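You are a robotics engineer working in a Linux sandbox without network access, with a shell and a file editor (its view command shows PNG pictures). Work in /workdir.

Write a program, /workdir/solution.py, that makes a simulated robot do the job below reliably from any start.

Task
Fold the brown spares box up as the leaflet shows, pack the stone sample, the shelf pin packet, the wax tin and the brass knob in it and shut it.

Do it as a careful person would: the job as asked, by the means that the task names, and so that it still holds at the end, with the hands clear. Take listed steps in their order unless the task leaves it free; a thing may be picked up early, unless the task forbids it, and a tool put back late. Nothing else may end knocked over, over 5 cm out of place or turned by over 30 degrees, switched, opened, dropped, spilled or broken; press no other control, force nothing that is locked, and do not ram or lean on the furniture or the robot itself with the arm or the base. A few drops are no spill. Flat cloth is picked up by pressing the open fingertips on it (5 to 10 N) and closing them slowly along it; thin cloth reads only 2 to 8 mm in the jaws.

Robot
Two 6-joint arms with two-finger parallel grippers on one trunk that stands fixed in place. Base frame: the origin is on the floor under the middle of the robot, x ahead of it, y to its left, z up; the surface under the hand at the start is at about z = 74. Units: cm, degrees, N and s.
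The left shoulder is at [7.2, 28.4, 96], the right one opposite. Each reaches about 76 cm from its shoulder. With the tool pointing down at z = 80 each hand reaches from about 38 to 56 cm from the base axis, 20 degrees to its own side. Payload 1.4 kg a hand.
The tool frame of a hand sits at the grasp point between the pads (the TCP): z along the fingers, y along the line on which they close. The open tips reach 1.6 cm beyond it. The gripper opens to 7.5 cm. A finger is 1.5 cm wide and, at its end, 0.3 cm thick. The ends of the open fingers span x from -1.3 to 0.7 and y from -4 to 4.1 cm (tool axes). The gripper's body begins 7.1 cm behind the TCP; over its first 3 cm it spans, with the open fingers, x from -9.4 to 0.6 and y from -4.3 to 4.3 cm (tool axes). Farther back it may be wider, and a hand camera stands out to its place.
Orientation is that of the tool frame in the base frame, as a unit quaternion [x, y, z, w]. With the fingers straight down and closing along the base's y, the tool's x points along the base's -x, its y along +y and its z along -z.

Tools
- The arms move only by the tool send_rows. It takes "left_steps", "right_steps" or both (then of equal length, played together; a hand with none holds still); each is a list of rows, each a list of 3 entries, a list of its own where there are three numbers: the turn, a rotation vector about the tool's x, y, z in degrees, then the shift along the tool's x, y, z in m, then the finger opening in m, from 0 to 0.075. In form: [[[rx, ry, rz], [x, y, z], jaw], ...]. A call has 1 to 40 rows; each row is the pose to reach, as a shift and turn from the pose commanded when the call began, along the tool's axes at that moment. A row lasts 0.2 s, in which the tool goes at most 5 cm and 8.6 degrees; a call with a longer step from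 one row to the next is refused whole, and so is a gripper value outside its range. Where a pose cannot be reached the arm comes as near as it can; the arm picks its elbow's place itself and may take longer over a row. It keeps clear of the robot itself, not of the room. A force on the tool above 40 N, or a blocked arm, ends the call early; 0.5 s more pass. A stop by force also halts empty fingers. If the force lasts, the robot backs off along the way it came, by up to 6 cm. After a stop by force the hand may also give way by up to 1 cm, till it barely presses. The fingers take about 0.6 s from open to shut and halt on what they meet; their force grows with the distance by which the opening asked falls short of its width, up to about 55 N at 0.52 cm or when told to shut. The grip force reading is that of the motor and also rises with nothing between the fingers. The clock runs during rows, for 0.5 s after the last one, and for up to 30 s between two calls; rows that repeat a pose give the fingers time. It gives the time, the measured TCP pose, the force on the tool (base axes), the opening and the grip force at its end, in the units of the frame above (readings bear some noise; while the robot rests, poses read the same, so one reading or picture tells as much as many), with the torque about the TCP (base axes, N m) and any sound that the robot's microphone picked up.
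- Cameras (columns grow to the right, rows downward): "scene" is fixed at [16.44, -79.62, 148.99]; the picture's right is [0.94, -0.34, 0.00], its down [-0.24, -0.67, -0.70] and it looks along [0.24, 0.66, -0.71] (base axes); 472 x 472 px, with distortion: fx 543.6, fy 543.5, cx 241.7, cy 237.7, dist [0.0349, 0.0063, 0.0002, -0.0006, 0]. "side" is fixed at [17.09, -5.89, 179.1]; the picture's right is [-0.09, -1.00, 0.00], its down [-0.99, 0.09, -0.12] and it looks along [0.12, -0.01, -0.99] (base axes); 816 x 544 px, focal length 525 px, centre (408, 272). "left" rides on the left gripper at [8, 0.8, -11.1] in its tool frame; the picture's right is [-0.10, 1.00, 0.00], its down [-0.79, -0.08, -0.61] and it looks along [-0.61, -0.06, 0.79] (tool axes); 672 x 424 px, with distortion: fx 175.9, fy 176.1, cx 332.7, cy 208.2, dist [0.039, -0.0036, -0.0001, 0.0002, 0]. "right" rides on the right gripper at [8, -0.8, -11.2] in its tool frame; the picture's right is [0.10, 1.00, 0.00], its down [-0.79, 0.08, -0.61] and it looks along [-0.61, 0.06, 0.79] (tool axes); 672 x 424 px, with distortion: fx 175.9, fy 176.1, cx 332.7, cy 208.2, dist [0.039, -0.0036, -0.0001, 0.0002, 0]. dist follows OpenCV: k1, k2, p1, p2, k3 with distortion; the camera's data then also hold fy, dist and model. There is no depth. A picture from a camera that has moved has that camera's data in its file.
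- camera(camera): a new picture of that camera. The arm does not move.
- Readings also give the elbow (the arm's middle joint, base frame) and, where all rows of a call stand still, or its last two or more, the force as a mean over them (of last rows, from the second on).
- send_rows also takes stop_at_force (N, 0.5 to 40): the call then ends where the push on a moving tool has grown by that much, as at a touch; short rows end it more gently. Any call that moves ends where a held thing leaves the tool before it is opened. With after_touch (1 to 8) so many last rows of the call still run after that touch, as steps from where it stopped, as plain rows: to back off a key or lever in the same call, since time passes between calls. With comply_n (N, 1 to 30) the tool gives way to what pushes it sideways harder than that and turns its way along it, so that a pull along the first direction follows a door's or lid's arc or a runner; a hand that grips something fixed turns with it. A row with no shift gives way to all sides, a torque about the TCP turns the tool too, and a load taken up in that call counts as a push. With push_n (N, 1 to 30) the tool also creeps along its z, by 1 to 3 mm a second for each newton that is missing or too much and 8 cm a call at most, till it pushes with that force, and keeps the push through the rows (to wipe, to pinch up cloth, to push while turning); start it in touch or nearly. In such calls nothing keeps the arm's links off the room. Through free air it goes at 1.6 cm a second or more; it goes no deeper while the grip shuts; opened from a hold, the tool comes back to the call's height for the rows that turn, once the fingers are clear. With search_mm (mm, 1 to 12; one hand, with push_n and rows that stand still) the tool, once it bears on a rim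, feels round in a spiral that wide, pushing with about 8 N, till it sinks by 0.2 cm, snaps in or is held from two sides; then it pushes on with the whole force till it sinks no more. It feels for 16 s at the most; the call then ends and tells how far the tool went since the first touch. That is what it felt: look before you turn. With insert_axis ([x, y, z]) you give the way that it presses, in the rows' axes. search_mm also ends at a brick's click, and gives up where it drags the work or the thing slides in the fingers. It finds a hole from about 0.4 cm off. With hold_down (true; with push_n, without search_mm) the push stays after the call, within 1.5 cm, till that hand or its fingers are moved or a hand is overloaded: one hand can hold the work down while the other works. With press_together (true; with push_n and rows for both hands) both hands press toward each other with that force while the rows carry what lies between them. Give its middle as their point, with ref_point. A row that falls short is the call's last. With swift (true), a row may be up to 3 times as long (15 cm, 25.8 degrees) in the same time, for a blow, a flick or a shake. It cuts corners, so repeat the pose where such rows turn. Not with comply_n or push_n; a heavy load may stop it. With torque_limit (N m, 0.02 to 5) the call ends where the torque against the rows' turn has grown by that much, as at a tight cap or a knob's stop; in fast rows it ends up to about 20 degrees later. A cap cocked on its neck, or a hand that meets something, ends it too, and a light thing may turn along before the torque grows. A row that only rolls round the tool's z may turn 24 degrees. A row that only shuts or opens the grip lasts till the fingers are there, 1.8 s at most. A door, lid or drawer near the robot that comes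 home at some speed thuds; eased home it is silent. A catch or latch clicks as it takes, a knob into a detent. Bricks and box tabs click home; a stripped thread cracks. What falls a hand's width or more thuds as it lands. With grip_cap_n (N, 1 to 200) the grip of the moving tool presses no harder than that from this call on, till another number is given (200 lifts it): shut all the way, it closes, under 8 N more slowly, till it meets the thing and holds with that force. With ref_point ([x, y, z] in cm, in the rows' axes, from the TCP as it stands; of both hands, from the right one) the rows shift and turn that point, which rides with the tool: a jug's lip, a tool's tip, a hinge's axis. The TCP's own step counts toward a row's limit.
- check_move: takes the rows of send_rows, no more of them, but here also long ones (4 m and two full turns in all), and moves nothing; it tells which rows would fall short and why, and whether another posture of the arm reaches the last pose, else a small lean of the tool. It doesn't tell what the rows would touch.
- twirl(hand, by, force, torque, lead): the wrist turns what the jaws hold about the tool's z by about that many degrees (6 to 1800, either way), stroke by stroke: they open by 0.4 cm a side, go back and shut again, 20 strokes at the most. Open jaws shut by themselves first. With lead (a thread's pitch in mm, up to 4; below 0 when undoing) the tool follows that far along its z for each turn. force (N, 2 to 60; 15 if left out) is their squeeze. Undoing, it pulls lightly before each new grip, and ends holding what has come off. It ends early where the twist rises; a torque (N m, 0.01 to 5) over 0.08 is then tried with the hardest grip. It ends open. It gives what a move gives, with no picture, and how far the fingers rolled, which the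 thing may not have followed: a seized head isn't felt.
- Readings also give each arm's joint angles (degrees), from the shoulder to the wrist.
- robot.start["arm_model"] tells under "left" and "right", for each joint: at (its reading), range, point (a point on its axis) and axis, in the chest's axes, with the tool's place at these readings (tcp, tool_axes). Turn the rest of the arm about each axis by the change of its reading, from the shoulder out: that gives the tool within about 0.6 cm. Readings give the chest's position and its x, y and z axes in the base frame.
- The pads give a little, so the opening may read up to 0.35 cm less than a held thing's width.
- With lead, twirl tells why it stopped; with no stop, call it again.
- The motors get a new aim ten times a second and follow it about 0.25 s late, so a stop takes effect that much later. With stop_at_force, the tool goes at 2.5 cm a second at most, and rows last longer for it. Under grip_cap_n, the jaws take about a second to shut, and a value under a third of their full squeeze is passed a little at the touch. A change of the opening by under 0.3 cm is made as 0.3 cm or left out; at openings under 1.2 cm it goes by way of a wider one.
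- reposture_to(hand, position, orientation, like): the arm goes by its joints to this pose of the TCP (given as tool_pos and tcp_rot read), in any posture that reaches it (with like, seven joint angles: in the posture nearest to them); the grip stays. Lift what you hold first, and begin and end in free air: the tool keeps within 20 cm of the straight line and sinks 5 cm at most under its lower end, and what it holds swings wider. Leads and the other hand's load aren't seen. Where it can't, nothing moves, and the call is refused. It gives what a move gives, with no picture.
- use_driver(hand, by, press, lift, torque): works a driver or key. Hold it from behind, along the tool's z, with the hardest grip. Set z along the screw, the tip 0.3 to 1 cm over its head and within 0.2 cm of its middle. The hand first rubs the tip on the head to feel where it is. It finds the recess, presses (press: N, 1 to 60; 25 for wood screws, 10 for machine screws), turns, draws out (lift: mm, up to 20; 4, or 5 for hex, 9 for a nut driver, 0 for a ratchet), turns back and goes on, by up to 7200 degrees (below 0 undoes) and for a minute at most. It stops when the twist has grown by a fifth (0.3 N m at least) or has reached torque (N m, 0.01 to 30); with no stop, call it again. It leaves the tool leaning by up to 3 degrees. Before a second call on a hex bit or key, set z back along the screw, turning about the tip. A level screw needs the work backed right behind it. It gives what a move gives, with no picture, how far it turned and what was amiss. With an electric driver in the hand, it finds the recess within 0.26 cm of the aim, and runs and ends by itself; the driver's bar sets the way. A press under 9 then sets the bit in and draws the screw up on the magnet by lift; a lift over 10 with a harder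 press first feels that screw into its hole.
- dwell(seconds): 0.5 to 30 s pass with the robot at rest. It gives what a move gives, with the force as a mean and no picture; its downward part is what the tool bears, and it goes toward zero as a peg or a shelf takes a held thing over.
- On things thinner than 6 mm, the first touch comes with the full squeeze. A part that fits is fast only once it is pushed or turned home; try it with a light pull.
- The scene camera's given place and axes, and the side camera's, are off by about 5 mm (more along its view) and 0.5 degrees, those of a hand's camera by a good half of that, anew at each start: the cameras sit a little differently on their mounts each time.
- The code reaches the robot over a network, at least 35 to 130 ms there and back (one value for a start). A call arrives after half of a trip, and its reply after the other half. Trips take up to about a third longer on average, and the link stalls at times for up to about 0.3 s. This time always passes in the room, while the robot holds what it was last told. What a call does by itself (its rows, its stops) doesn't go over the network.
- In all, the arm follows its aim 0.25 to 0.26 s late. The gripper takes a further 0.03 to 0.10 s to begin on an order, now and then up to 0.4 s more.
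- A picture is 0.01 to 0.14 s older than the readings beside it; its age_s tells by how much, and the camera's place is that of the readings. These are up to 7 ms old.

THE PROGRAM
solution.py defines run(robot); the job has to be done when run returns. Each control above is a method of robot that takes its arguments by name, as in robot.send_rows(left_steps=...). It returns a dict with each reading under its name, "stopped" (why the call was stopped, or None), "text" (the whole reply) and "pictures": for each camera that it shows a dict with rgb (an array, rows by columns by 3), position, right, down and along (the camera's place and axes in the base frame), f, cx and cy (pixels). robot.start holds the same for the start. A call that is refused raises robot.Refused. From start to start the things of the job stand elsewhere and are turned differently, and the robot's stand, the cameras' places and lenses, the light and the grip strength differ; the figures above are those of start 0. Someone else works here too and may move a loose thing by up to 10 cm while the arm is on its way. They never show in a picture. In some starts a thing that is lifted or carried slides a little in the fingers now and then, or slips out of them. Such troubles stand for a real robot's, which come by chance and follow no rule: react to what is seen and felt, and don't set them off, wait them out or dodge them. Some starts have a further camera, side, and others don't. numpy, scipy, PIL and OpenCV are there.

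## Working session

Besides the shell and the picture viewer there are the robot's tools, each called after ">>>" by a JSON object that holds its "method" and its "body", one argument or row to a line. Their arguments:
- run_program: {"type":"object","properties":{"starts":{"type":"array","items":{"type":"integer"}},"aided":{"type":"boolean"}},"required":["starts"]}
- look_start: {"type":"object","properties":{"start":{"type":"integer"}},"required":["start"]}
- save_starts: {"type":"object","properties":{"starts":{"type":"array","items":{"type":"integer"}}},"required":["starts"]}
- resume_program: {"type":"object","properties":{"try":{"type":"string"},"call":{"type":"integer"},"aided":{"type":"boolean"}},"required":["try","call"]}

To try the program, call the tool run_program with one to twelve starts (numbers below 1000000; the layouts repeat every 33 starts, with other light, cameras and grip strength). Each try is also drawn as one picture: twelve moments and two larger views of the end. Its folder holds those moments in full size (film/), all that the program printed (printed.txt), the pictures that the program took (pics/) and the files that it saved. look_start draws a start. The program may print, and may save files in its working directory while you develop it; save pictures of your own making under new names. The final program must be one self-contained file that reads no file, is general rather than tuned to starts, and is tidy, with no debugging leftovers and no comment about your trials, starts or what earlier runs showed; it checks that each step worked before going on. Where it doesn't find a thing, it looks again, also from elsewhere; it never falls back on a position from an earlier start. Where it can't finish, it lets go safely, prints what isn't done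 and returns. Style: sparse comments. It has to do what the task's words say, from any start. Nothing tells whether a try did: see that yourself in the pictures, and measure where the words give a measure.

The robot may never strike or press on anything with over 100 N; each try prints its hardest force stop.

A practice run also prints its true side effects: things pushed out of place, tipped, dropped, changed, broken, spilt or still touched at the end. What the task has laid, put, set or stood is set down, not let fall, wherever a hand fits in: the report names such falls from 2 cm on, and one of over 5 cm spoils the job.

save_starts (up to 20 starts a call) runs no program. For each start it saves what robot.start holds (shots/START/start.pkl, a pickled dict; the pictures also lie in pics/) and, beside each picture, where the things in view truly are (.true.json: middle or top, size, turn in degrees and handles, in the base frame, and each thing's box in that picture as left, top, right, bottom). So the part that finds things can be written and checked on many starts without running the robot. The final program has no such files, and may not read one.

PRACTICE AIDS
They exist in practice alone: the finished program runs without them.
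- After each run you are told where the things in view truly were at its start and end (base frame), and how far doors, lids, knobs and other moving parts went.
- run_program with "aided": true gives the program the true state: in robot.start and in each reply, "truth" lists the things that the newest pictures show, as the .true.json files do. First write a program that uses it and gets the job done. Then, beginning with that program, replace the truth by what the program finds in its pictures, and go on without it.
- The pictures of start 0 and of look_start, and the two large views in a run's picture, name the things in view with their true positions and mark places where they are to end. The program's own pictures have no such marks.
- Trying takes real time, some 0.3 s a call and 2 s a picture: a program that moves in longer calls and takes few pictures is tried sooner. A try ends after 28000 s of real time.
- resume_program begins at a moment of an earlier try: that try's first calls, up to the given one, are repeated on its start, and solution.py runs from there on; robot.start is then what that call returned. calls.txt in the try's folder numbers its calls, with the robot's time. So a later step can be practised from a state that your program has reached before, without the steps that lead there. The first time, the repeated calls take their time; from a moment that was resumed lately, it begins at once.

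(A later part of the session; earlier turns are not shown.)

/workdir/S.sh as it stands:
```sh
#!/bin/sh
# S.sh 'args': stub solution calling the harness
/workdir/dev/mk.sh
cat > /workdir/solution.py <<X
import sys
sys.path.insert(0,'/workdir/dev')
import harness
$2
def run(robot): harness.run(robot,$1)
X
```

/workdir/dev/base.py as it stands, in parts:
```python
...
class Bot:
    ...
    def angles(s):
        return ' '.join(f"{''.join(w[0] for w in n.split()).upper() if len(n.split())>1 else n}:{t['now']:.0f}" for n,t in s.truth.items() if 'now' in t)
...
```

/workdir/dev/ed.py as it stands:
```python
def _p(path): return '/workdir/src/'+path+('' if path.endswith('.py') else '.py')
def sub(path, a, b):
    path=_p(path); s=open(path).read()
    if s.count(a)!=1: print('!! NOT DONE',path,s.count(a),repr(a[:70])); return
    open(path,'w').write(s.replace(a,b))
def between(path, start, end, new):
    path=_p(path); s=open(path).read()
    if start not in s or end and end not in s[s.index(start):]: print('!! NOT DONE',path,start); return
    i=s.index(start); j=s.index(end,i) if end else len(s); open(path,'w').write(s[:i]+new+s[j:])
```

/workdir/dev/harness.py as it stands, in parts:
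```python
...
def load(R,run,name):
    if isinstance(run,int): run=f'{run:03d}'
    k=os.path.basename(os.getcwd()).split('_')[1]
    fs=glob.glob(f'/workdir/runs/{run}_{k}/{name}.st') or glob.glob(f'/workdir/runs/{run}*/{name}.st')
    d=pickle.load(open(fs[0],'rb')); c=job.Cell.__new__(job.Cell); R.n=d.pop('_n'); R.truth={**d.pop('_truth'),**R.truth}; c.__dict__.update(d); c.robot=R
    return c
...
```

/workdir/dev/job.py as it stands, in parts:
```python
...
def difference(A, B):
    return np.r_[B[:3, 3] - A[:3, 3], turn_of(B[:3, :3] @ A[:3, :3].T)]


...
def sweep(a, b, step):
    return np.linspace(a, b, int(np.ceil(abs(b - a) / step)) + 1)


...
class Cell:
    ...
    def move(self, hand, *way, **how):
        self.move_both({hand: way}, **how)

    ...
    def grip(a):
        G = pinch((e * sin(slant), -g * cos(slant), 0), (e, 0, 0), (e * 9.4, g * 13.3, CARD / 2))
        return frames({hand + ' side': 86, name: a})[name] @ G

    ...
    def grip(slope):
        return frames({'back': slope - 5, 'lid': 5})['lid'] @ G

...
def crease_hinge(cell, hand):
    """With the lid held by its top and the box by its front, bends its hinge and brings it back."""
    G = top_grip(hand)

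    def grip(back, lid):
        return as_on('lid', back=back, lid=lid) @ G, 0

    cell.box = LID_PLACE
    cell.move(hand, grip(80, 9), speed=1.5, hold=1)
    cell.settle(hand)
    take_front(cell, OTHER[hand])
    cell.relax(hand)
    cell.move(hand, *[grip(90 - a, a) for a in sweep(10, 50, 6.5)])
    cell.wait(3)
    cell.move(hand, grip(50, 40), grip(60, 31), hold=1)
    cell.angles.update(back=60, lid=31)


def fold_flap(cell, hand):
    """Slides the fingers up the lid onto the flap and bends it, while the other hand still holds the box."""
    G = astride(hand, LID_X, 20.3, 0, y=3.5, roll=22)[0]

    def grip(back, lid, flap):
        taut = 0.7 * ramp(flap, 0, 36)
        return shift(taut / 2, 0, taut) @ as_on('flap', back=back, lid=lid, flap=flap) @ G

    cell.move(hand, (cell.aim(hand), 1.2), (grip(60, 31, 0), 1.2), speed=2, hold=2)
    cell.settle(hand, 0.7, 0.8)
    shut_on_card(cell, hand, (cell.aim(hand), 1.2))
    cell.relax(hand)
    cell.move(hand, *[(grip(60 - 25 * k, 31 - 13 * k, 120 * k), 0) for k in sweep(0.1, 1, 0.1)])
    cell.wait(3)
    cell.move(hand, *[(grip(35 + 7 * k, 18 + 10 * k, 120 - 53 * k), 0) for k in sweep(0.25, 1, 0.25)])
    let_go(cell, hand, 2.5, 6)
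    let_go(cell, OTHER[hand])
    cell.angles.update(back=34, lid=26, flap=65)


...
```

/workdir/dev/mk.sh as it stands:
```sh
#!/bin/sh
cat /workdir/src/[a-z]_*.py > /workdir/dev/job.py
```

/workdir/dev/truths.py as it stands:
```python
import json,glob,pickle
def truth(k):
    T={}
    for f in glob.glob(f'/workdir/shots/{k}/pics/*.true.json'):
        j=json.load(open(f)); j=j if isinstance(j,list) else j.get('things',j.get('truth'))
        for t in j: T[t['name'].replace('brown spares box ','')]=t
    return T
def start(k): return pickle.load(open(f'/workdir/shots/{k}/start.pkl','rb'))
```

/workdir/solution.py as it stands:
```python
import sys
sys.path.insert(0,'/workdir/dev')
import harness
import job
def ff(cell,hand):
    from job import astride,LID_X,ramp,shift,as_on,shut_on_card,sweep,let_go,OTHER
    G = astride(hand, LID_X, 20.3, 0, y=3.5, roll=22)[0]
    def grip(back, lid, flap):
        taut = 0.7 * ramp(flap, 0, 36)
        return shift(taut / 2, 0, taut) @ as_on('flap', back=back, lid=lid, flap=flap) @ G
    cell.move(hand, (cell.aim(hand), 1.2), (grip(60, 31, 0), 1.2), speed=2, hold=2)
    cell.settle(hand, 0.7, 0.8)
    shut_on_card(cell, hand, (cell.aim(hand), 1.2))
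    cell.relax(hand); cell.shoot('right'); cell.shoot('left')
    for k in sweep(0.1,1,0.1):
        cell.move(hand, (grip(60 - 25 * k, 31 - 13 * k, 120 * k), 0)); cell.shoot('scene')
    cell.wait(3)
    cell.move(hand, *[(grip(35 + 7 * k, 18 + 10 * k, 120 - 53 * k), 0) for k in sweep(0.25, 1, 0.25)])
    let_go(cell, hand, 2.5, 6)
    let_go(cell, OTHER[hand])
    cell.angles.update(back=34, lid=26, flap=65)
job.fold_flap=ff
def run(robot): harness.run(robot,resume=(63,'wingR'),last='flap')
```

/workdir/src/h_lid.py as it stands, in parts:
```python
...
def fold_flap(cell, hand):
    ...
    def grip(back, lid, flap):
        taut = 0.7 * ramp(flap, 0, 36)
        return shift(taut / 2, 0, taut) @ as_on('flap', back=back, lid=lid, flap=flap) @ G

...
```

```bash
cd /workdir; cut -c1-200 runs/073*/log.txt | tail -n +7; ls runs/073*/pics | head -20
```

```text
330 crease_hinge:1781 L 9.4,5.5,14.8 e0.1,0.0,-0.1 w0.10 F[ 6 -2  2] | 39.1,0.5,1 back:66 lid:25
331 put_flap_in:1828 L 9.2,3.5,19.5 e0.0,0.0,-0.1 w1.22 F[ 6 -4  3] | 39.1,0.4,0 back:63
332 put_flap_in:1828 L 9.2,3.6,19.5 e-0.0,0.1,-0.1 w1.22 F[ 4 -3  2] | 39.1,0.4,0 
333 put_flap_in:1828 L 9.3,3.6,19.7 e0.1,0.1,0.1 w0.11 F[ 1 -1  0] | 39.1,0.5,1 t1 back:67
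336 put_flap_in:1828 L 10.4,3.1,20.1 e0.2,-0.4,0.5 w0.11 F[ 1 -1  1] | 39.0,0.5,1 RBE:86 lid:58 flap:-4
338 put_flap_in:1828 L 10.5,3.5,19.1 e-0.6,0.0,-0.5 w0.10 F[3 0 0] | 39.0,0.5,0 lid:47 flap:10
340 put_flap_in:1828 L 11.4,3.6,18.9 e-0.6,0.1,-0.6 w0.11 F[ 3 -1  0] | 39.5,0.5,0 t1 lid:38 flap:25
342 put_flap_in:1828 L 12.1,3.5,18.3 e-0.7,0.0,-0.7 w0.11 F[ 3 -2  0] | 39.3,0.4,0 t1 lid:40 flap:36
344 put_flap_in:1828 L 13.0,3.4,17.8 e-0.6,-0.1,-0.7 w0.11 F[ 3 -2  0] | 39.3,0.4,0 t1 flap:48
346 put_flap_in:1828 L 14.0,3.4,17.3 e-0.5,-0.1,-0.5 w0.11 F[0 1 2] | 39.3,0.4,0 lid:37 flap:61
348 put_flap_in:1828 L 14.9,3.4,16.5 e-0.4,-0.1,-0.5 w0.11 F[0 1 2] | 39.3,0.4,0 flap:73
350 put_flap_in:1828 L 15.8,3.5,15.8 e-0.3,0.0,-0.4 w0.11 F[ 0 -2  2] | 39.2,0.4,0 flap:85
352 put_flap_in:1828 L 16.7,3.6,15.1 e-0.2,0.1,-0.3 w0.11 F[ 0 -2  2] | 39.2,0.5,0 LBE:85 flap:98
354 put_flap_in:1828 L 17.7,3.5,14.3 e0.0,-0.0,-0.1 w0.11 F[-3  0  2] | 39.2,0.5,0 lid:33 flap:111
356 wait 3 | 39.2,0.5,0 lid:31
357 put_flap_in:1828 L 14.6,3.5,18.0 e0.3,-0.0,0.2 w0.11 F[ 0  0 -1] | 39.6,0.3,0 t1 top:90 lid:25 flap:63
358 put_flap_in:1828 L 14.3,3.5,17.8 e0.0,0.0,-0.0 w2.51 F[ 4 -2 -1] | 39.5,0.3,0 t1 
359 put_flap_in:1828 L 10.5,5.7,21.6 e0.2,-0.1,0.0 w2.51 F[ 3 -2  0] | 39.5,0.3,0 t1 back:41
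360 put_flap_in:1828 R -6.1,-5.6,3.2 e0.6,0.4,0.4 w3.00 F[0 0 0] | 39.5,0.3,0 inner:89 back:38
361 put_flap_in:1828 R -5.9,-10.2,9.9 e0.7,0.4,0.5 w3.00 F[ 0  1 -2] | 39.5,0.3,0 
368 SEEN look_at_lid:1808 39.2,-0.2,-1.3 err -0.3,-0.5,-1.3 sup 494/554 back:37[38](29/33) lid:25[24](23/23) flap:63[63](51/53) LW:96[94](46/49) RW:97[97](34/36)
368 SEEN flap 39.2,-0.2,-1.3 err -0.3,-0.5,-1.3
STATE flap call 368 t 664 | 39.5,0.3,0 LS:89 RFE:90 RS:89 LFE:90 LBE:86 front:90 top:91 inner:89 RBE:86 back:38 LW:94 RW:97 lid:24 flap:63
END t 664 real 105 calls 368
371_scene.json
371_scene.png
382_right.json
382_right.png
383_left.json
383_left.png
385_scene.json
385_scene.png
387_scene.json
387_scene.png
389_scene.json
389_scene.png
391_scene.json
391_scene.png
393_scene.json
393_scene.png
395_scene.json
395_scene.png
397_scene.json
397_scene.png
```

```bash
cd /workdir/dev; cat > /tmp/q.py <<'X'
import pickle,glob,numpy as np,job,cv2
np.set_printoptions(precision=1,suppress=True,linewidth=200)
ims=[]
for f in sorted(glob.glob('../runs/073_start56/p3[3-5]*.pkl')):
    d=pickle.load(open(f,'rb')); a=d['arms']['left']
    print(f[-8:],d['cam'],a.q,a.q-a.q_sent, job.difference(a.aim,a.now()))
    if d['cam']=='scene' and len(ims)<4: ims.append(cv2.resize(d['p']['rgb'][100:330,130:400],None,fx=2.2,fy=2.2))
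print(a.limits.T, a.errors)
cv2.imwrite('../v/a.png',np.vstack([np.hstack(ims[:2]),np.hstack(ims[2:])])[...,::-1])
X
PYTHONPATH=. python3 /tmp/q.py
```

```text
Traceback (most recent call last):
  File "/tmp/q.py", line 1, in <module>
    import pickle,glob,numpy as np,job,cv2
  File "/workdir/dev/job.py", line 12, in <module>
    import cv2
ModuleNotFoundError: No module named 'cv2'
```

View /workdir/v/a.png

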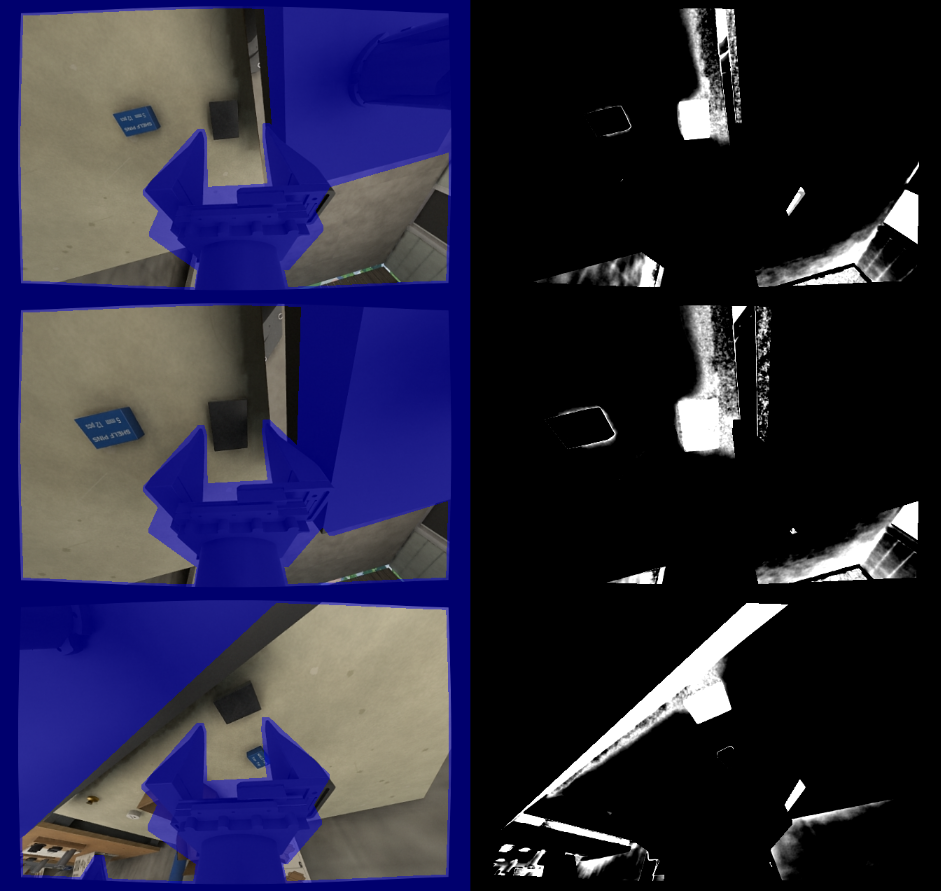

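```bash
cd /workdir/dev; PYTHONPATH=.:$PYTHONPATH python3 /tmp/q.py
```

```text
p334.pkl right [ 28.9  55.1  29.6  87.1  72.9 -60.3] [-0.1  1.3 -2.7  1.6  0.3 -0.1] [ 0.1  0.1  0.1  0.2 -0.1 -0.1]
p335.pkl left [ 28.9  55.1  29.6  87.1  72.9 -60.3] [-0.1  1.3 -2.7  1.6  0.3 -0.1] [ 0.1  0.1  0.1  0.2 -0.1 -0.1]
p337.pkl scene [ 29.9  43.   52.1  68.4  75.8 -60.2] [-0.1 -0.1 -0.4 -0.5 -1.1  0.1] [ 0.2 -0.4  0.5 -1.4 -0.5 -0. ]
p339.pkl scene [ 30.9  36.3  66.8  55.9  80.  -60.9] [-0.2  0.1  0.4  0.7 -1.2  0.1] [-0.6  0.  -0.5 -0.2  1.7 -0.4]
p341.pkl scene [ 32.1  31.4  77.8  43.5  84.6 -62.3] [-0.   0.4 -0.1  1.5 -1.  -0.1] [-0.6  0.1 -0.6  0.3  1.8 -0.4]
p343.pkl scene [ 33.1  27.6  88.7  29.7  88.5 -63.6] [-0.1  0.2 -0.   1.5 -1.3  0.4] [-0.7  0.  -0.7 -0.   2.2 -0.5]
p345.pkl scene [ 34.2  25.6  98.1  15.4  92.6 -65.9] [ 0.   0.2 -0.1  1.5 -1.3  0.6] [-0.6 -0.1 -0.7 -0.2  2.  -0.6]
p347.pkl scene [ 35.   25.4 106.1   0.4  96.6 -69. ] [ 0.   0.  -0.1  1.5 -1.   0.6] [-0.5 -0.1 -0.5 -0.2  1.8 -0.6]
p349.pkl scene [ 35.6  27.5 112.7 -15.6  99.9 -72.6] [ 0.  -0.  -0.   1.3 -0.8  0.8] [-0.4 -0.1 -0.5 -0.2  1.6 -0.3]
p351.pkl scene [ 35.9  31.8 117.4 -32.4 102.7 -76.8] [-0.  -0.3  0.2  0.9 -0.5  0.9] [-0.3  0.  -0.4 -0.4  1.2 -0.2]
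p353.pkl scene [ 36.   38.8 119.4 -49.2 104.5 -81.5] [ 0.  -0.1  0.2  0.6 -0.3  1. ] [-0.2  0.1 -0.3 -0.6  1.  -0. ]
p355.pkl scene [ 35.7  47.6 118.2 -65.1 105.4 -86.6] [-0.  -0.  -0.1  0.3 -0.   0.9] [ 0.  -0.  -0.1 -0.7  0.4  0.1]
[[-148.  -88.    2.  -88.    2. -118.]
 [ 173.  118.  175.   88.  178.  118.]] [ 0.7 -0.9  0.4 -3.3 -1.1  1.8 -0.  -0.  -0.3 -0.2  0.   0.  -1.   0.4 -0.3 -0.2]
```

View /workdir/v/a.png

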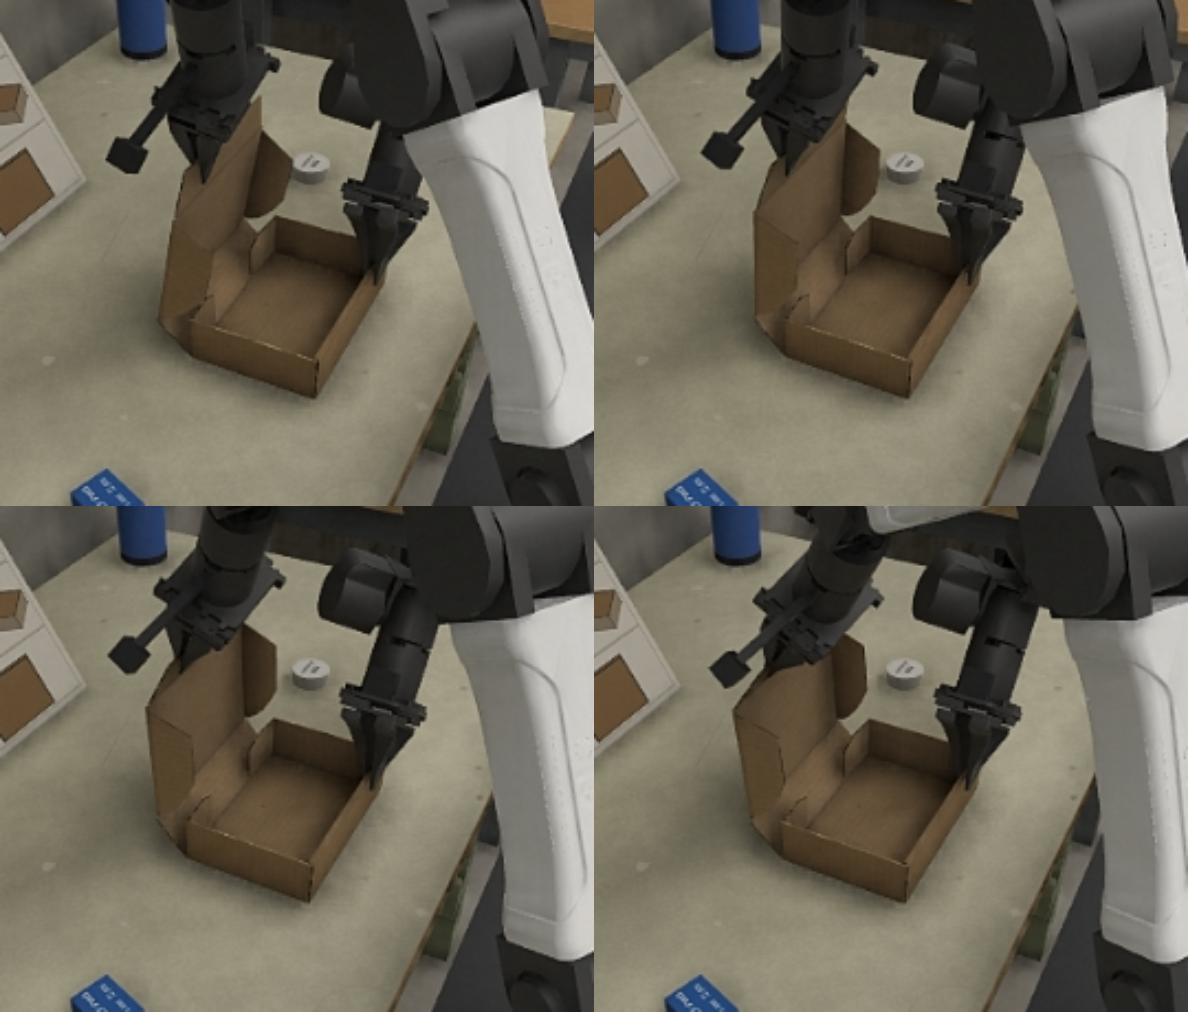

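```bash
cd /workdir/dev; cat > /tmp/e.py <<'X'
from ed import *
sub('h_lid',"""    cell.move(hand, grip(50, 40), grip(60, 31), hold=1)
    cell.angles.update(back=60, lid=31)""","""    cell.move(hand, grip(50, 40), grip(68, 30), hold=1)
    cell.angles.update(back=68, lid=30)""")
sub('h_lid',"(grip(60, 31, 0), 1.2), speed=2, hold=2)","(grip(68, 30, 0), 1.2), speed=2, hold=2)")
sub('h_lid',"(grip(60 - 25 * k, 31 - 13 * k, 120 * k), 0) for k in sweep(0.1, 1, 0.1)])","(grip(68 - 33 * k, 30 - 12 * k, 120 * k), 0) for k in sweep(0.05, 1, 0.05)])")
X
PYTHONPATH=. python3 /tmp/e.py;  cd ..; ./S.sh "resume=(63,'wingR'),last='flap'"
```

```text
(no output)
```

>>> {"method": "resume_program", "body": {
  "try": "063_start56",
  "call": 323,
  "aided": true
}}

```text
start 56: the program ran to its end; ended at 658 s after 24 calls; force stops 0; side effects: none; picture: runs/074_start56/film.png
truly, at the start (base frame, cm): brown spares box middle [39.1, 3.3, 74.1], turned -87.0 degrees; stone sample middle [30.2, 27.3, 74.9], turned 141.0 degrees; brown spares box inside top [39.2, 3.3, 74.2], turned -87.0 degrees; shelf pin packet middle [42.7, 30.9, 74.9], turned -20.0 degrees; wax tin middle [51.6, -18.9, 74.9], turned -76.0 degrees; brass knob middle [42.5, -22.5, 75.0], turned 91.0 degrees; brown spares box left side middle [38.5, 16.0, 74.1], turned to 0.0 degrees (shut 90.0, open 0.0); brown spares box right front ear middle [30.0, -9.8, 74.1], turned to -0.0 degrees (shut 90.0, open 0.0); brown spares box right side middle [39.7, -9.4, 74.1], turned to 0.0 degrees (shut 90.0, open 0.0); brown spares box left front ear middle [28.9, 15.5, 74.1], turned to -0.0 degrees (shut 90.0, open 0.0); brown spares box left back ear middle [48.0, 16.4, 74.1], turned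 to 0.0 degrees (shut 90.0, open 0.0); brown spares box front wall middle [29.5, 2.9, 74.1], turned to -0.0 degrees (shut 90.0, open 0.0); brown spares box wall top middle [26.7, 2.7, 74.1], turned to -0.0 degrees (shut 90.0, open 0.0); brown spares box inner wall middle [23.9, 2.6, 74.1], turned to -0.0 degrees (shut 90.0, open 0.0); brown spares box right back ear middle [49.2, -8.9, 74.1], turned to 0.0 degrees (shut 90.0, open 0.0); brown spares box back wall middle [48.7, 3.7, 74.1], turned to -0.0 degrees (shut 90.0, open 0.0)
truly, at the end (base frame, cm): brown spares box middle [39.4, 0.4, 74.1], turned -90.0 degrees; stone sample middle [33.1, 36.2, 74.9], turned 90.0 degrees; brown spares box inside top [39.5, 0.4, 74.2], turned -90.0 degrees; shelf pin packet middle [42.7, 30.9, 74.9], turned -20.0 degrees; wax tin middle [49.0, -27.1, 74.9], turned -91.0 degrees; brass knob middle [38.7, -29.4, 75.0], turned 73.0 degrees; brown spares box right side middle [39.4, -9.8, 76.7], turned to 89.2 degrees (shut 90.0, open 0.0); brown spares box left side middle [39.4, 10.5, 76.7], turned to 89.2 degrees (shut 90.0, open 0.0); brown spares box wall top middle [32.6, 0.4, 79.3], turned to 89.6 degrees (shut 90.0, open 0.0); brown spares box right lid wing middle [53.0, -9.2, 84.0], turned to 96.6 degrees (shut 90.0, open 0.0); brown spares box right back ear middle [46.3, -7.0, 76.7], turned to 85.8 degrees (shut 90.0, open 0.0); brown spares box left lid wing middle [53.1, 10.0, 84.0], turned to 93.9 degrees (shut 90.0, open 0.0); brown spares box left back ear middle [46.3, 7.7, 76.7], turned to 85.8 degrees (shut 90.0, open 0.0); brown spares box front wall middle [32.4, 0.4, 76.7], turned to 89.5 degrees (shut 90.0, open 0.0); brown spares box lid middle [54.4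, 0.3, 82.6], turned to 16.7 degrees (shut 90.0, open 0.0); brown spares box back wall middle [48.4, 0.4, 75.7], turned to 37.0 degrees (shut 90.0, open 0.0)
truly, parts that move: brown spares box left side turns from 90 (shut) to 0 (open) degrees: 0 at the start, 0 to 89.2 on the way, 89.2 at the end; brown spares box right front ear turns from 90 (shut) to 0 (open) degrees: -0 at the start, -0 to 89.6 on the way, 89.6 at the end; brown spares box right side turns from 90 (shut) to 0 (open) degrees: 0 at the start, 0 to 89.2 on the way, 89.2 at the end; brown spares box left front ear turns from 90 (shut) to 0 (open) degrees: -0 at the start, -0 to -0 on the way, -0 at the end; brown spares box left back ear turns from 90 (shut) to 0 (open) degrees: 0 at the start, 0 to 89.3 on the way, 85.8 at the end; brown spares box front wall turns from 90 (shut) to 0 (open) degrees: -0 at the start, -0 to 90.3 on the way, 89.5 at the end; brown spares box wall top turns from 90 (shut) to 0 (open) degrees: -0 at the start, -0 to 89.6 on the way, 89.6 at the end; brown spares box inner wall turns from 90 (shut) to 0 (open) degrees: -0 at the start, -0 to 92.1 on the way, 89.6 at the end
```

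>>> {"method": "resume_program", "body": {
  "try": "063_start55",
  "call": 303,
  "aided": true
}}

```text
start 55: the program ran to its end; ended at 638 s after 24 calls; force stops 0; side effects: none; picture: runs/075_start55/film.png
truly, at the start (base frame, cm): brown spares box middle [39.9, 1.9, 74.1], turned -102.0 degrees; stone sample middle [51.2, 38.0, 74.9], turned -177.0 degrees; brown spares box inside top [40.1, 1.9, 74.2], turned -102.0 degrees; shelf pin packet middle [54.6, 23.2, 74.9], turned -106.0 degrees; wax tin middle [57.7, -26.0, 74.9], turned 52.0 degrees; brass knob middle [39.4, -15.6, 75.0], turned 8.0 degrees; brown spares box left front ear middle [33.2, 16.4, 74.1], turned to -0.0 degrees (shut 90.0, open 0.0); brown spares box left side middle [42.6, 14.4, 74.1], turned to 0.0 degrees (shut 90.0, open 0.0); brown spares box right front ear middle [27.8, -8.4, 74.1], turned to -0.0 degrees (shut 90.0, open 0.0); brown spares box right side middle [37.3, -10.5, 74.1], turned to 0.0 degrees (shut 90.0, open 0.0); brown spares box front wall middle [30.6, 4.0, 74.1], turned to -0.0 degrees (shut 90.0, open 0.0); brown spares box wall top middle [27.8, 4.6, 74.1], turned to -0.0 degrees (shut 90.0, open 0.0); brown spares box inner wall middle [25.1, 5.1, 74.1], turned to -0.0 degrees (shut 90.0, open 0.0); brown spares box right back ear middle [46.5, -12.5, 74.1], turned to 0.0 degrees (shut 90.0, open 0.0); brown spares box left back ear middle [51.9, 12.3, 74.1], turned to 0.0 degrees (shut 90.0, open 0.0); brown spares box back wall middle [49.3, -0.1, 74.1], turned to -0.0 degrees (shut 90.0, open 0.0)
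truly, at the end (base frame, cm): brown spares box middle [39.8, -0.4, 74.1], turned -90.0 degrees; stone sample middle [51.2, 38.0, 74.9], turned -177.0 degrees; brown spares box inside top [40.0, -0.4, 74.2], turned -90.0 degrees; shelf pin packet middle [38.5, 29.9, 74.9], turned 179.0 degrees; wax tin middle [38.9, -29.7, 74.9], turned -52.0 degrees; brass knob middle [48.7, -25.8, 75.0], turned -15.0 degrees; brown spares box right side middle [39.8, -10.5, 76.7], turned to 89.2 degrees (shut 90.0, open 0.0); brown spares box left side middle [39.9, 9.7, 76.7], turned to 89.2 degrees (shut 90.0, open 0.0); brown spares box right front ear middle [33.0, -7.6, 76.7], turned to 89.6 degrees (shut 90.0, open 0.0); brown spares box left front ear middle [33.2, 6.9, 76.7], turned to 89.6 degrees (shut 90.0, open 0.0); brown spares box right lid wing middle [52.8, -10.0, 84.4], turned to 96.9 degrees (shut 90.0, open 0.0); brown spares box wall top middle [33.1, -0.4, 79.3], turned to 89.1 degrees (shut 90.0, open 0.0); brown spares box left lid wing middle [52.9, 9.1, 84.4], turned to 94.1 degrees (shut 90.0, open 0.0); brown spares box right back ear middle [46.7, -7.8, 76.7], turned to 86.1 degrees (shut 90.0, open 0.0); brown spares box left back ear middle [46.8, 6.9, 76.7], turned to 86.1 degrees (shut 90.0, open 0.0); brown spares box inner wall middle [33.4, -0.4, 76.8], turned to 90.1 degrees (shut 90.0, open 0.0)
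truly, parts that move: brown spares box left front ear turns from 90 (shut) to 0 (open) degrees: -0 at the start, -31.4 to 145.2 on the way, 89.6 at the end; brown spares box left side turns from 90 (shut) to 0 (open) degrees: 0 at the start, 0 to 151 on the way, 89.2 at the end; brown spares box right front ear turns from 90 (shut) to 0 (open) degrees: -0 at the start, -27.7 to 146.6 on the way, 89.6 at the end; brown spares box right side turns from 90 (shut) to 0 (open) degrees: 0 at the start, 0 to 150.1 on the way, 89.2 at the end; brown spares box front wall turns from 90 (shut) to 0 (open) degrees: -0 at the start, -0.1 to 90.6 on the way, 89.5 at the end; brown spares box wall top turns from 90 (shut) to 0 (open) degrees: -0 at the start, -0 to 137 on the way, 89.1 at the end; brown spares box inner wall turns from 90 (shut) to 0 (open) degrees: -0 at the start, -0 to 106.3 on the way, 90.1 at the end; brown spares box right back ear turns from 90 (shut) to 0 (open) degrees: 0 at the start, -27.7 to 144.9 on the way, 86.1 at the end
```

```bash
cd /workdir; cut -c1-200 runs/074*/log.txt | tail -n +7;  cut -c1-200 runs/075*/log.txt | tail -n +7
```

```text
330 crease_hinge:1781 L 7.5,5.5,15.0 e0.1,-0.0,-0.1 w0.10 F[ 4 -2 -1] | 39.1,0.5,1 lid:22
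331 fold_flap:1793 L 6.8,3.5,20.0 e0.1,0.0,0.2 w1.22 F[-4  2 -2] | 39.1,0.5,0 back:72 lid:26
332 fold_flap:1794 L 6.9,3.6,19.6 e0.1,0.1,-0.1 w1.22 F[2 0 2] | 39.1,0.4,0 
333 fold_flap:1795 L 6.9,3.6,19.6 e0.1,0.1,-0.1 w0.11 F[ 0 -1  0] | 39.1,0.4,0 
334 fold_flap:1797 L 17.7,3.5,14.3 e-0.0,0.0,-0.1 w0.11 F[-2  0  2] | 39.0,0.5,0 LBE:85 RBE:85 flap:114
335 wait 3 | 39.1,0.6,0 lid:23
336 fold_flap:1799 L 14.6,3.3,18.2 e0.3,-0.2,0.3 w0.11 F[0 1 0] | 39.5,0.4,0 t1 RBE:87 back:50 lid:20 flap:67
337 fold_flap:1800 L 14.3,3.5,17.9 e-0.0,-0.0,0.0 w2.51 F[ 1 -1 -2] | 39.4,0.4,0 t1 
338 fold_flap:1800 L 10.3,5.7,21.7 e0.0,-0.0,0.0 w2.51 F[ 2 -2  1] | 39.4,0.4,0 t1 back:39 lid:17
339 fold_flap:1801 R -6.1,-5.6,3.2 e0.5,0.4,0.4 w3.00 F[ 0  0 -1] | 39.4,0.4,0 back:37
340 fold_flap:1801 R -6.1,-10.2,10.0 e0.5,0.4,0.6 w3.00 F[ 0  1 -2] | 39.4,0.4,0 
347 SEEN look_at_lid:1808 39.1,-0.1,-1.1 err -0.3,-0.5,-1.1 sup 500/558 back:35[37](28/33) lid:19[17](22/23) flap:64[65](50/52) LW:97[94](51/52) RW:96[97](36/37)
347 SEEN flap 39.1,-0.1,-1.1 err -0.3,-0.5,-1.1
STATE flap call 347 t 657 | 39.4,0.4,0 LS:89 RFE:90 RS:89 LFE:90 LBE:86 front:90 top:90 inner:90 RBE:86 back:37 LW:94 RW:97 lid:17 flap:65
END t 657 real 89 calls 347
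310 crease_hinge:1781 L 7.5,5.5,15.0 e0.1,0.0,-0.1 w0.12 F[ 5 -2  0] | 39.6,-0.3,0 lid:23
311 fold_flap:1793 L 6.7,3.7,19.9 e-0.0,0.2,0.1 w1.20 F[-4  3 -1] | 39.6,-0.3,0 lid:26
312 fold_flap:1794 L 6.8,3.6,19.8 e0.1,0.1,0.0 w1.20 F[-4  2  0] | 39.6,-0.3,0 
313 fold_flap:1795 L 6.8,3.6,19.7 e0.1,0.1,-0.0 w0.12 F[ 2 -1  2] | 39.6,-0.3,0 lid:30
314 fold_flap:1797 L 17.7,3.5,14.1 e0.0,-0.0,-0.3 w0.12 F[-2  2  1] | 39.5,-0.3,0 RBE:85 lid:24 flap:115
315 wait 3 | 39.6,-0.3,0 
316 fold_flap:1799 L 14.6,3.4,18.0 e0.3,-0.1,0.1 w0.12 F[0 0 0] | 39.9,-0.4,-1 t1 lid:20 flap:68
317 fold_flap:1800 L 14.4,3.6,17.8 e0.1,0.1,-0.0 w2.52 F[ 4 -2  0] | 39.9,-0.4,-1 
318 fold_flap:1800 L 10.3,6.0,21.5 e0.0,0.2,-0.1 w2.52 F[ 2 -1  0] | 39.8,-0.4,-1 flap:65
319 fold_flap:1801 R -6.4,-6.0,2.7 e0.3,0.0,-0.1 w3.00 F[ 0 -1  0] | 39.8,-0.4,0 
320 fold_flap:1801 R -6.2,-10.5,9.5 e0.5,0.0,0.2 w3.00 F[ 0  1 -2] | 39.8,-0.4,0 LBE:86
327 SEEN look_at_lid:1808 38.9,-0.3,-0.8 err -0.9,0.1,-0.8 sup 507/550 back:38[79](32/34) lid:20[18](30/30) flap:64[65](42/44) LW:96[94](45/48) RW:98[97](37/38)
327 SEEN flap 38.9,-0.3,-0.8 err -0.9,0.1,-0.8
STATE flap call 327 t 638 | 39.8,-0.4,0 LFE:90 LS:89 RFE:90 RS:89 front:90 top:89 inner:90 RBE:86 LBE:86 back:79 RW:97 lid:18 flap:65 LW:94
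END t 638 real 92 calls 327
```

```bash
cd /workdir; sed -i 's/taut = 0.7 \* ramp/taut = 0.6 * ramp/' src/h_lid.py; cut -c1-260 runs/070*/log.txt | head -32; cat dev/t22.py; cat dev/fake.py | head -80
```

```text
384 go_home:1048 R -4.2,-24.8,15.0 e0.0,-0.1,-0.0 w7.51 F[-3 -1 -1] | 38.2,0.0,0 RFE:90 LBE:86 LS:89 RS:89 front:90 top:89 inner:90 LW:96 LFE:90 back:39 lid:20 RBE:86 flap:66 RW:96
385 pick:1100 L -16.4,33.1,9.9 e-0.4,-0.3,-0.1 w7.51 F[-1 -1  1] | 38.2,0.0,0 
   THING sample 22.9,33.9,81 err 0.4,0.3 -1
387 pick:1110 L -16.2,34.2,4.0 e-0.2,0.1,0.0 w7.51 F[0 0 2] | 38.2,0.0,0 
   THING sample 23.1,34.1,82 err 0.6,0.5 0
389 pick:1110 L -15.7,34.2,3.6 e0.2,-0.0,-0.0 w7.51 F[-1 -1  1] | 38.2,0.0,0 
390 pick:1113 L -16.0,34.3,0.8 e-0.1,-0.0,-0.2 w7.51 F[0 0 2] | 38.2,0.0,0 
391 pick:1115 L -15.9,34.3,0.7 e-0.0,-0.0,-0.3 w5.07 F[2 1 0] | 38.2,0.0,0 
392 park:1164 L -10.6,32.1,3.6 e0.3,-0.1,-0.2 w5.07 F[-2  0 -2] | 38.2,0.0,0 
   >> stopped in row 4 (left hand): the held thing left the tool; the commanded pose is now the measured one
394 set_down:1137 L -12.0,31.7,1.6 e-1.1,-0.5,0.6 w1.37 F[ 2 -4 24] | 38.2,0.0,0 
TROUBLE pack the stone sample: the stone sample slipped out of the fingers
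395 release:2036 R -4.5,-24.9,15.0 e-0.1,-0.0,-0.0 w7.51 F[2 0 0] | 38.2,0.0,0 
396 release:2036 L -12.1,32.9,1.8 e-0.1,1.2,0.2 w2.44 F[ 3 -3 24] | 38.2,0.0,0 
397 retreat:2046 R -5.3,-26.8,17.9 e-0.1,-0.1,-0.1 w7.51 F[2 1 0] | 38.2,0.0,0 
399 retreat:2046 L -5.7,27.5,17.4 e0.2,0.2,-0.6 w2.48 F[-3 -1 -1] | 38.2,0.0,0 
407 SEEN look_at_lid:1808 38.5,-0.3,-0.6 err 0.3,-0.3,-0.6 sup 518/575 back:39[39](30/35) lid:21[20](28/28) flap:65[66](45/47) LW:98[96](36/37) RW:97[96](44/49)
   THING sample 27.2,33.1,4 err 0.4,0.2 1
412 go_home:1048 R -4.8,-24.7,15.1 e-0.5,0.1,0.1 w7.51 F[1 0 2] | 38.2,0.0,0 
413 pick:1100 L -11.4,33.2,9.4 e0.2,-0.1,-0.1 w7.47 F[0 0 1] | 38.2,0.0,0 
   THING sample 27.8,32.9,2 err 1.0,-0.0 -1
415 pick:1110 L -11.1,32.8,3.4 e0.0,-0.2,-0.1 w7.47 F[-1  1  1] | 38.2,0.0,0 
   THING sample 27.9,32.9,2 err 1.1,-0.0 -1
417 pick:1110 L -10.9,33.0,3.1 e0.0,-0.0,-0.0 w7.47 F[-2  0  1] | 38.2,0.0,0 
418 pick:1113 L -11.0,33.2,0.5 e-0.0,0.2,0.0 w7.47 F[ 0 -1  1] | 38.2,0.0,0 
419 pick:1115 L -11.1,33.2,0.4 e-0.2,0.1,-0.1 w5.00 F[ 1 -1  0] | 38.2,0.0,0 
420 put_in:1861 L -3.2,18.8,3.3 e-0.2,-0.2,-0.2 w5.00 F[-2  2 -1] | 38.2,0.0,0 
421 put_in:1863 L 2.3,3.7,3.5 e-0.1,-0.4,-0.2 w5.00 F[0 0 0] | 38.2,0.0,0 
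422 set_down:1137 L 2.2,4.3,0.9 e-0.2,0.2,0.2 w5.00 F[-1  0  5] | 38.2,0.0,0 
423 set_down:1139 L 2.3,4.3,0.7 e-0.1,0.2,0.0 w5.88 F[-5  2  1] | 38.2,0.0,0 
424 set_down:1141 L 2.3,4.0,6.5 e-0.1,-0.1,-0.2 w5.88 F[-1  0 -1] | 38.2,0.0,0 
425 put_in:1865 L -2.2,4.4,8.4 e-0.2,-0.1,-0.2 w7.51 F[ 4 -3  0] | 38.2,0.0,0 
# dry clear + pack for all layouts
exec(open('t14.py').read().split('for k in map')[0])
OPENBOX={'left side':90,'right side':90,'front':90,'top':90,'inner':90,'back':34,'lid':26,'flap':65,'left wing':90,'right wing':90,'left back ear':90,'right back ear':90,'left front ear':90,'right front ear':90}
fs=job.free_slot
def free_slot(c,*a):
    c.last=fs(c,*a); return c.last
job.free_slot=free_slot
job.spot_near=lambda c,v,n,where,w: shift(-5)@where if w==12 else c.box@pose(rz(-c.last[2]),(*c.last[:2],0)) if w==10 else where
for k in map(int,sys.argv[1:] or range(33)):
    T=truth(k); c=dry_cell(true_box(T)); c.limit=FOOT[k]-1.2; c.place=flat(min(39.2,c.limit-29.85),0,0); c.say=[]; c.held=None; job.ready(c)
    c.table=job.TABLE_GRID[...,0]>FOOT[k]-52; c.things={n:flat(*T[n]['centre'][:2],T[n]['yaw']+90) for n in THINGS}
    for n,P in c.things.items(): c.table|=norm(job.TABLE_GRID-P[:3,3],axis=2)<job.radius(n)+3
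    try:
        job.clear_table(c); c.say.append('||'); c.box=flat(38.5,0,0); c.angles=dict(OPENBOX)
        for n in THINGS: job.pack(c,n)
        print(k,round(c.robot.t),*c.say,*set(warnings()),flush=True)
    except Trouble as e: print(k,*c.say,'!!',e,[f'{f.name}:{f.lineno}' for f in traceback.extract_tb(e.__traceback__) if f.filename.endswith('job.py')],flush=True); warnings()
# ideal robot for dry runs: checks reach, steps and the hands' gap
import harness,sys
from harness import *
from truths import start
class Fake:
    Refused=RuntimeError
    def __init__(s): s.start=start(23); s.n=0; s.t=0; s.truth={}
def dry_cell(box,angles={},quiet=True):
    c=job.Cell(Fake()); c.box=box; c.angles=dict(angles); c.limit=62
    def sync():
        for a in c.arms.values(): a.q=a.q_sent; a.reading=a.chain(a.q)[0]; a.width=a.jaw
    def send_rows(**k):
        for h in HANDS:
            rows=k.get(h+'_steps')
            if not rows: continue
            P=[np.eye(4)]+[pose(turn(r[0]),np.array(r[1])*100) for r in rows]
            m=np.max([apart(a,b) for a,b in zip(P,P[1:])],0)
            if m[0]>5 or m[1]>8.6: log('   STEP',where(),m)
            n=len(rows)
        c.robot.t+=.2*n+.6; c.robot.n+=1
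        return dict(stopped=None,text='')
    c.robot.send_rows=send_rows; c.robot.reposture_to=lambda **k:dict(text='')
    def dwell(seconds): c.robot.t+=seconds; return dict(text='')
    c.robot.dwell=dwell
    c.call=lambda n,**k:(getattr(c.robot,n)(**k),sync())[0]; c.shoot=lambda cam:job.Shot(cam,None,None,None,None); c.calibrate=lambda s:None
    for h in HANDS: c.jump(h,pose(DOWN,(30,SIDE[h]*20,97)))
    sync(); return c
class Out:
    def __init__(s): s.l=[]; s.b=''
    def write(s,t):
        s.b+=t
        if t.endswith('\n'): s.l.append(s.b.strip()); s.b=''
    def flush(s): pass
harness.LOG=Out(); harness.patch()
def warnings():
    w=[l for l in harness.LOG.l if l.startswith(('NEAR','TABLE','STEP','TROUBLE'))]; harness.LOG.l=[]; return w
```

```bash
cd /workdir; cut -c1-330 runs/070*/log.txt | grep -A22 "STATE wax"; cat dev/t14.py
```

```text
STATE wax call 457 t 862 | 38.2,0.0,0 RFE:90 LBE:86 LS:89 RS:89 front:90 top:89 inner:90 LW:96 LFE:90 back:39 lid:20 RBE:86 flap:66 RW:96
458 pick:1100 R -15.6,-29.7,10.2 e0.0,0.2,0.0 w7.44 F[ 1  0 -1] | 38.2,0.0,0 
   THING knob 22.6,-30.1,11 err 0.0,-0.3 0
   >> right hand out of reach, approached as far as the arm can: row 1 (row 1: the arm would meet the robot's body; short by 2.0 cm and 0.0 degrees)
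460 pick:1110 R -15.7,-29.7,10.0 e0.0,0.0,0.0 w7.44 F[1 1 1] | 38.2,0.0,0 
TROUBLE pack the brass knob: a move was stopped: out of reach
461 release:2036 L -5.2,25.3,15.1 e-0.0,0.1,-0.0 w7.51 F[1 0 0] | 38.2,0.0,0 
462 release:2036 R -15.6,-29.7,10.0 e0.0,0.0,0.0 w7.44 F[1 0 0] | 38.2,0.0,0 
463 retreat:2046 L -6.0,27.3,18.0 e-0.1,0.0,-0.0 w7.51 F[ 2 -1  0] | 38.2,0.0,0 
465 retreat:2046 R -5.2,-26.8,18.2 e0.1,0.0,0.2 w7.44 F[-2  0 -2] | 38.2,0.0,0 
467 go_home:1048 L -4.5,25.2,15.0 e0.3,-0.0,-0.0 w7.51 F[-2  1  0] | 38.2,0.0,0 
468 pick:1100 R -15.6,-30.1,10.2 e0.0,-0.1,0.0 w7.44 F[2 0 1] | 38.2,0.0,0 
   THING knob 22.6,-30.2,20 err 0.0,-0.4 0
   >> right hand out of reach, approached as far as the arm can: row 1 (row 1: the arm would meet the robot's body; short by 2.0 cm and 0.0 degrees)
470 pick:1110 R -15.5,-30.1,10.1 e0.0,0.0,0.0 w7.44 F[ 0 -1  1] | 38.2,0.0,0 
TROUBLE pack the brass knob: a move was stopped: out of reach
471 release:2036 L -4.4,25.3,15.0 e0.1,0.0,0.1 w7.51 F[-4  2 -1] | 38.2,0.0,0 
472 release:2036 R -15.5,-30.1,10.0 e-0.0,-0.0,-0.0 w7.44 F[-1  0  0] | 38.2,0.0,0 
473 retreat:2046 L -5.9,27.3,18.0 e-0.0,0.0,-0.0 w7.51 F[ 4 -1  1] | 38.2,0.0,0 
475 retreat:2046 R -5.1,-26.9,17.9 e0.1,-0.1,-0.1 w7.44 F[-3  0  0] | 38.2,0.0,0 
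477 go_home:1048 L -4.6,25.3,15.0 e0.2,0.0,-0.0 w7.51 F[-3  1  0] | 38.2,0.0,0 
   >> right hand out of reach, approached as far as the arm can: row 9 (row 9: the arm would meet the robot's body; short by 0.4 cm and 2.0 degrees)
478 pick:1100 R -15.4,-30.0,10.3 e0.0,0.0,0.0 w7.44 F[1 0 0] | 38.2,0.0,0 
from fake import *
from truths import truth
job.locate=lambda c,*a:None
FOOT=[63.5,75,70,70,70,75,70,75,70,70,70,80,75,75,70,75,75,80,70,70,75,75,75,75,65,70,75,80,75,75,70,75,75]
job.spot_near=lambda c,v,n,where,w: shift(-5)@where if w==12 else where
mv=job.Cell.move
def move(c,h,*w,**k):
    mv(c,h,*w,**k)
    if c.arms[h].width<.1 and getattr(c,'held',0): c.arms[h].width=c.held
job.Cell.move=move
pk=job.pick
def pick(c,n,*a,**k):
    c.held=THINGS[n].pinch[2]-.4
    h,G=pk(c,n,*a,**k); c.say.append(f"{n.split()[-1]}(t{np.degrees(np.arccos(-G[2,2])):.0f})"); return h,G
job.pick=pick
pi=job.pull_in
def pull_in(c,n): c.say.append("PULL"); pi(c,n)
job.pull_in=pull_in
dg=job.drag
def drag(c,g):
    y=yaw_of(c.box); dg(c,g); c.say.append(f'[{y:.0f}>{yaw_of(c.box):.0f} s{norm(c.arms["left"].aim[:2,3]-c.arms["right"].aim[:2,3]):.0f}]')
job.drag=drag
for k in map(int,sys.argv[1:] or range(33)):
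    T=truth(k); c=dry_cell(true_box(T)); c.limit=FOOT[k]-1.2; c.place=flat(min(39.2,c.limit-29.85),0,0); c.say=[]; c.held=None; job.ready(c)
    c.table=job.TABLE_GRID[...,0]>FOOT[k]-52; c.things={n:flat(*T[n]['centre'][:2],T[n]['yaw']+90) for n in THINGS}
    try: job.clear_table(c); t=c.robot.t; job.lay_out(c); job.close_look(c); print(k,round(t),round(c.robot.t),*c.say,*warnings())
    except Trouble as e: print(k,*c.say,'!!',e,traceback.extract_tb(e.__traceback__)[-5].lineno if isinstance(e,Unreachable) else ''); warnings()
```

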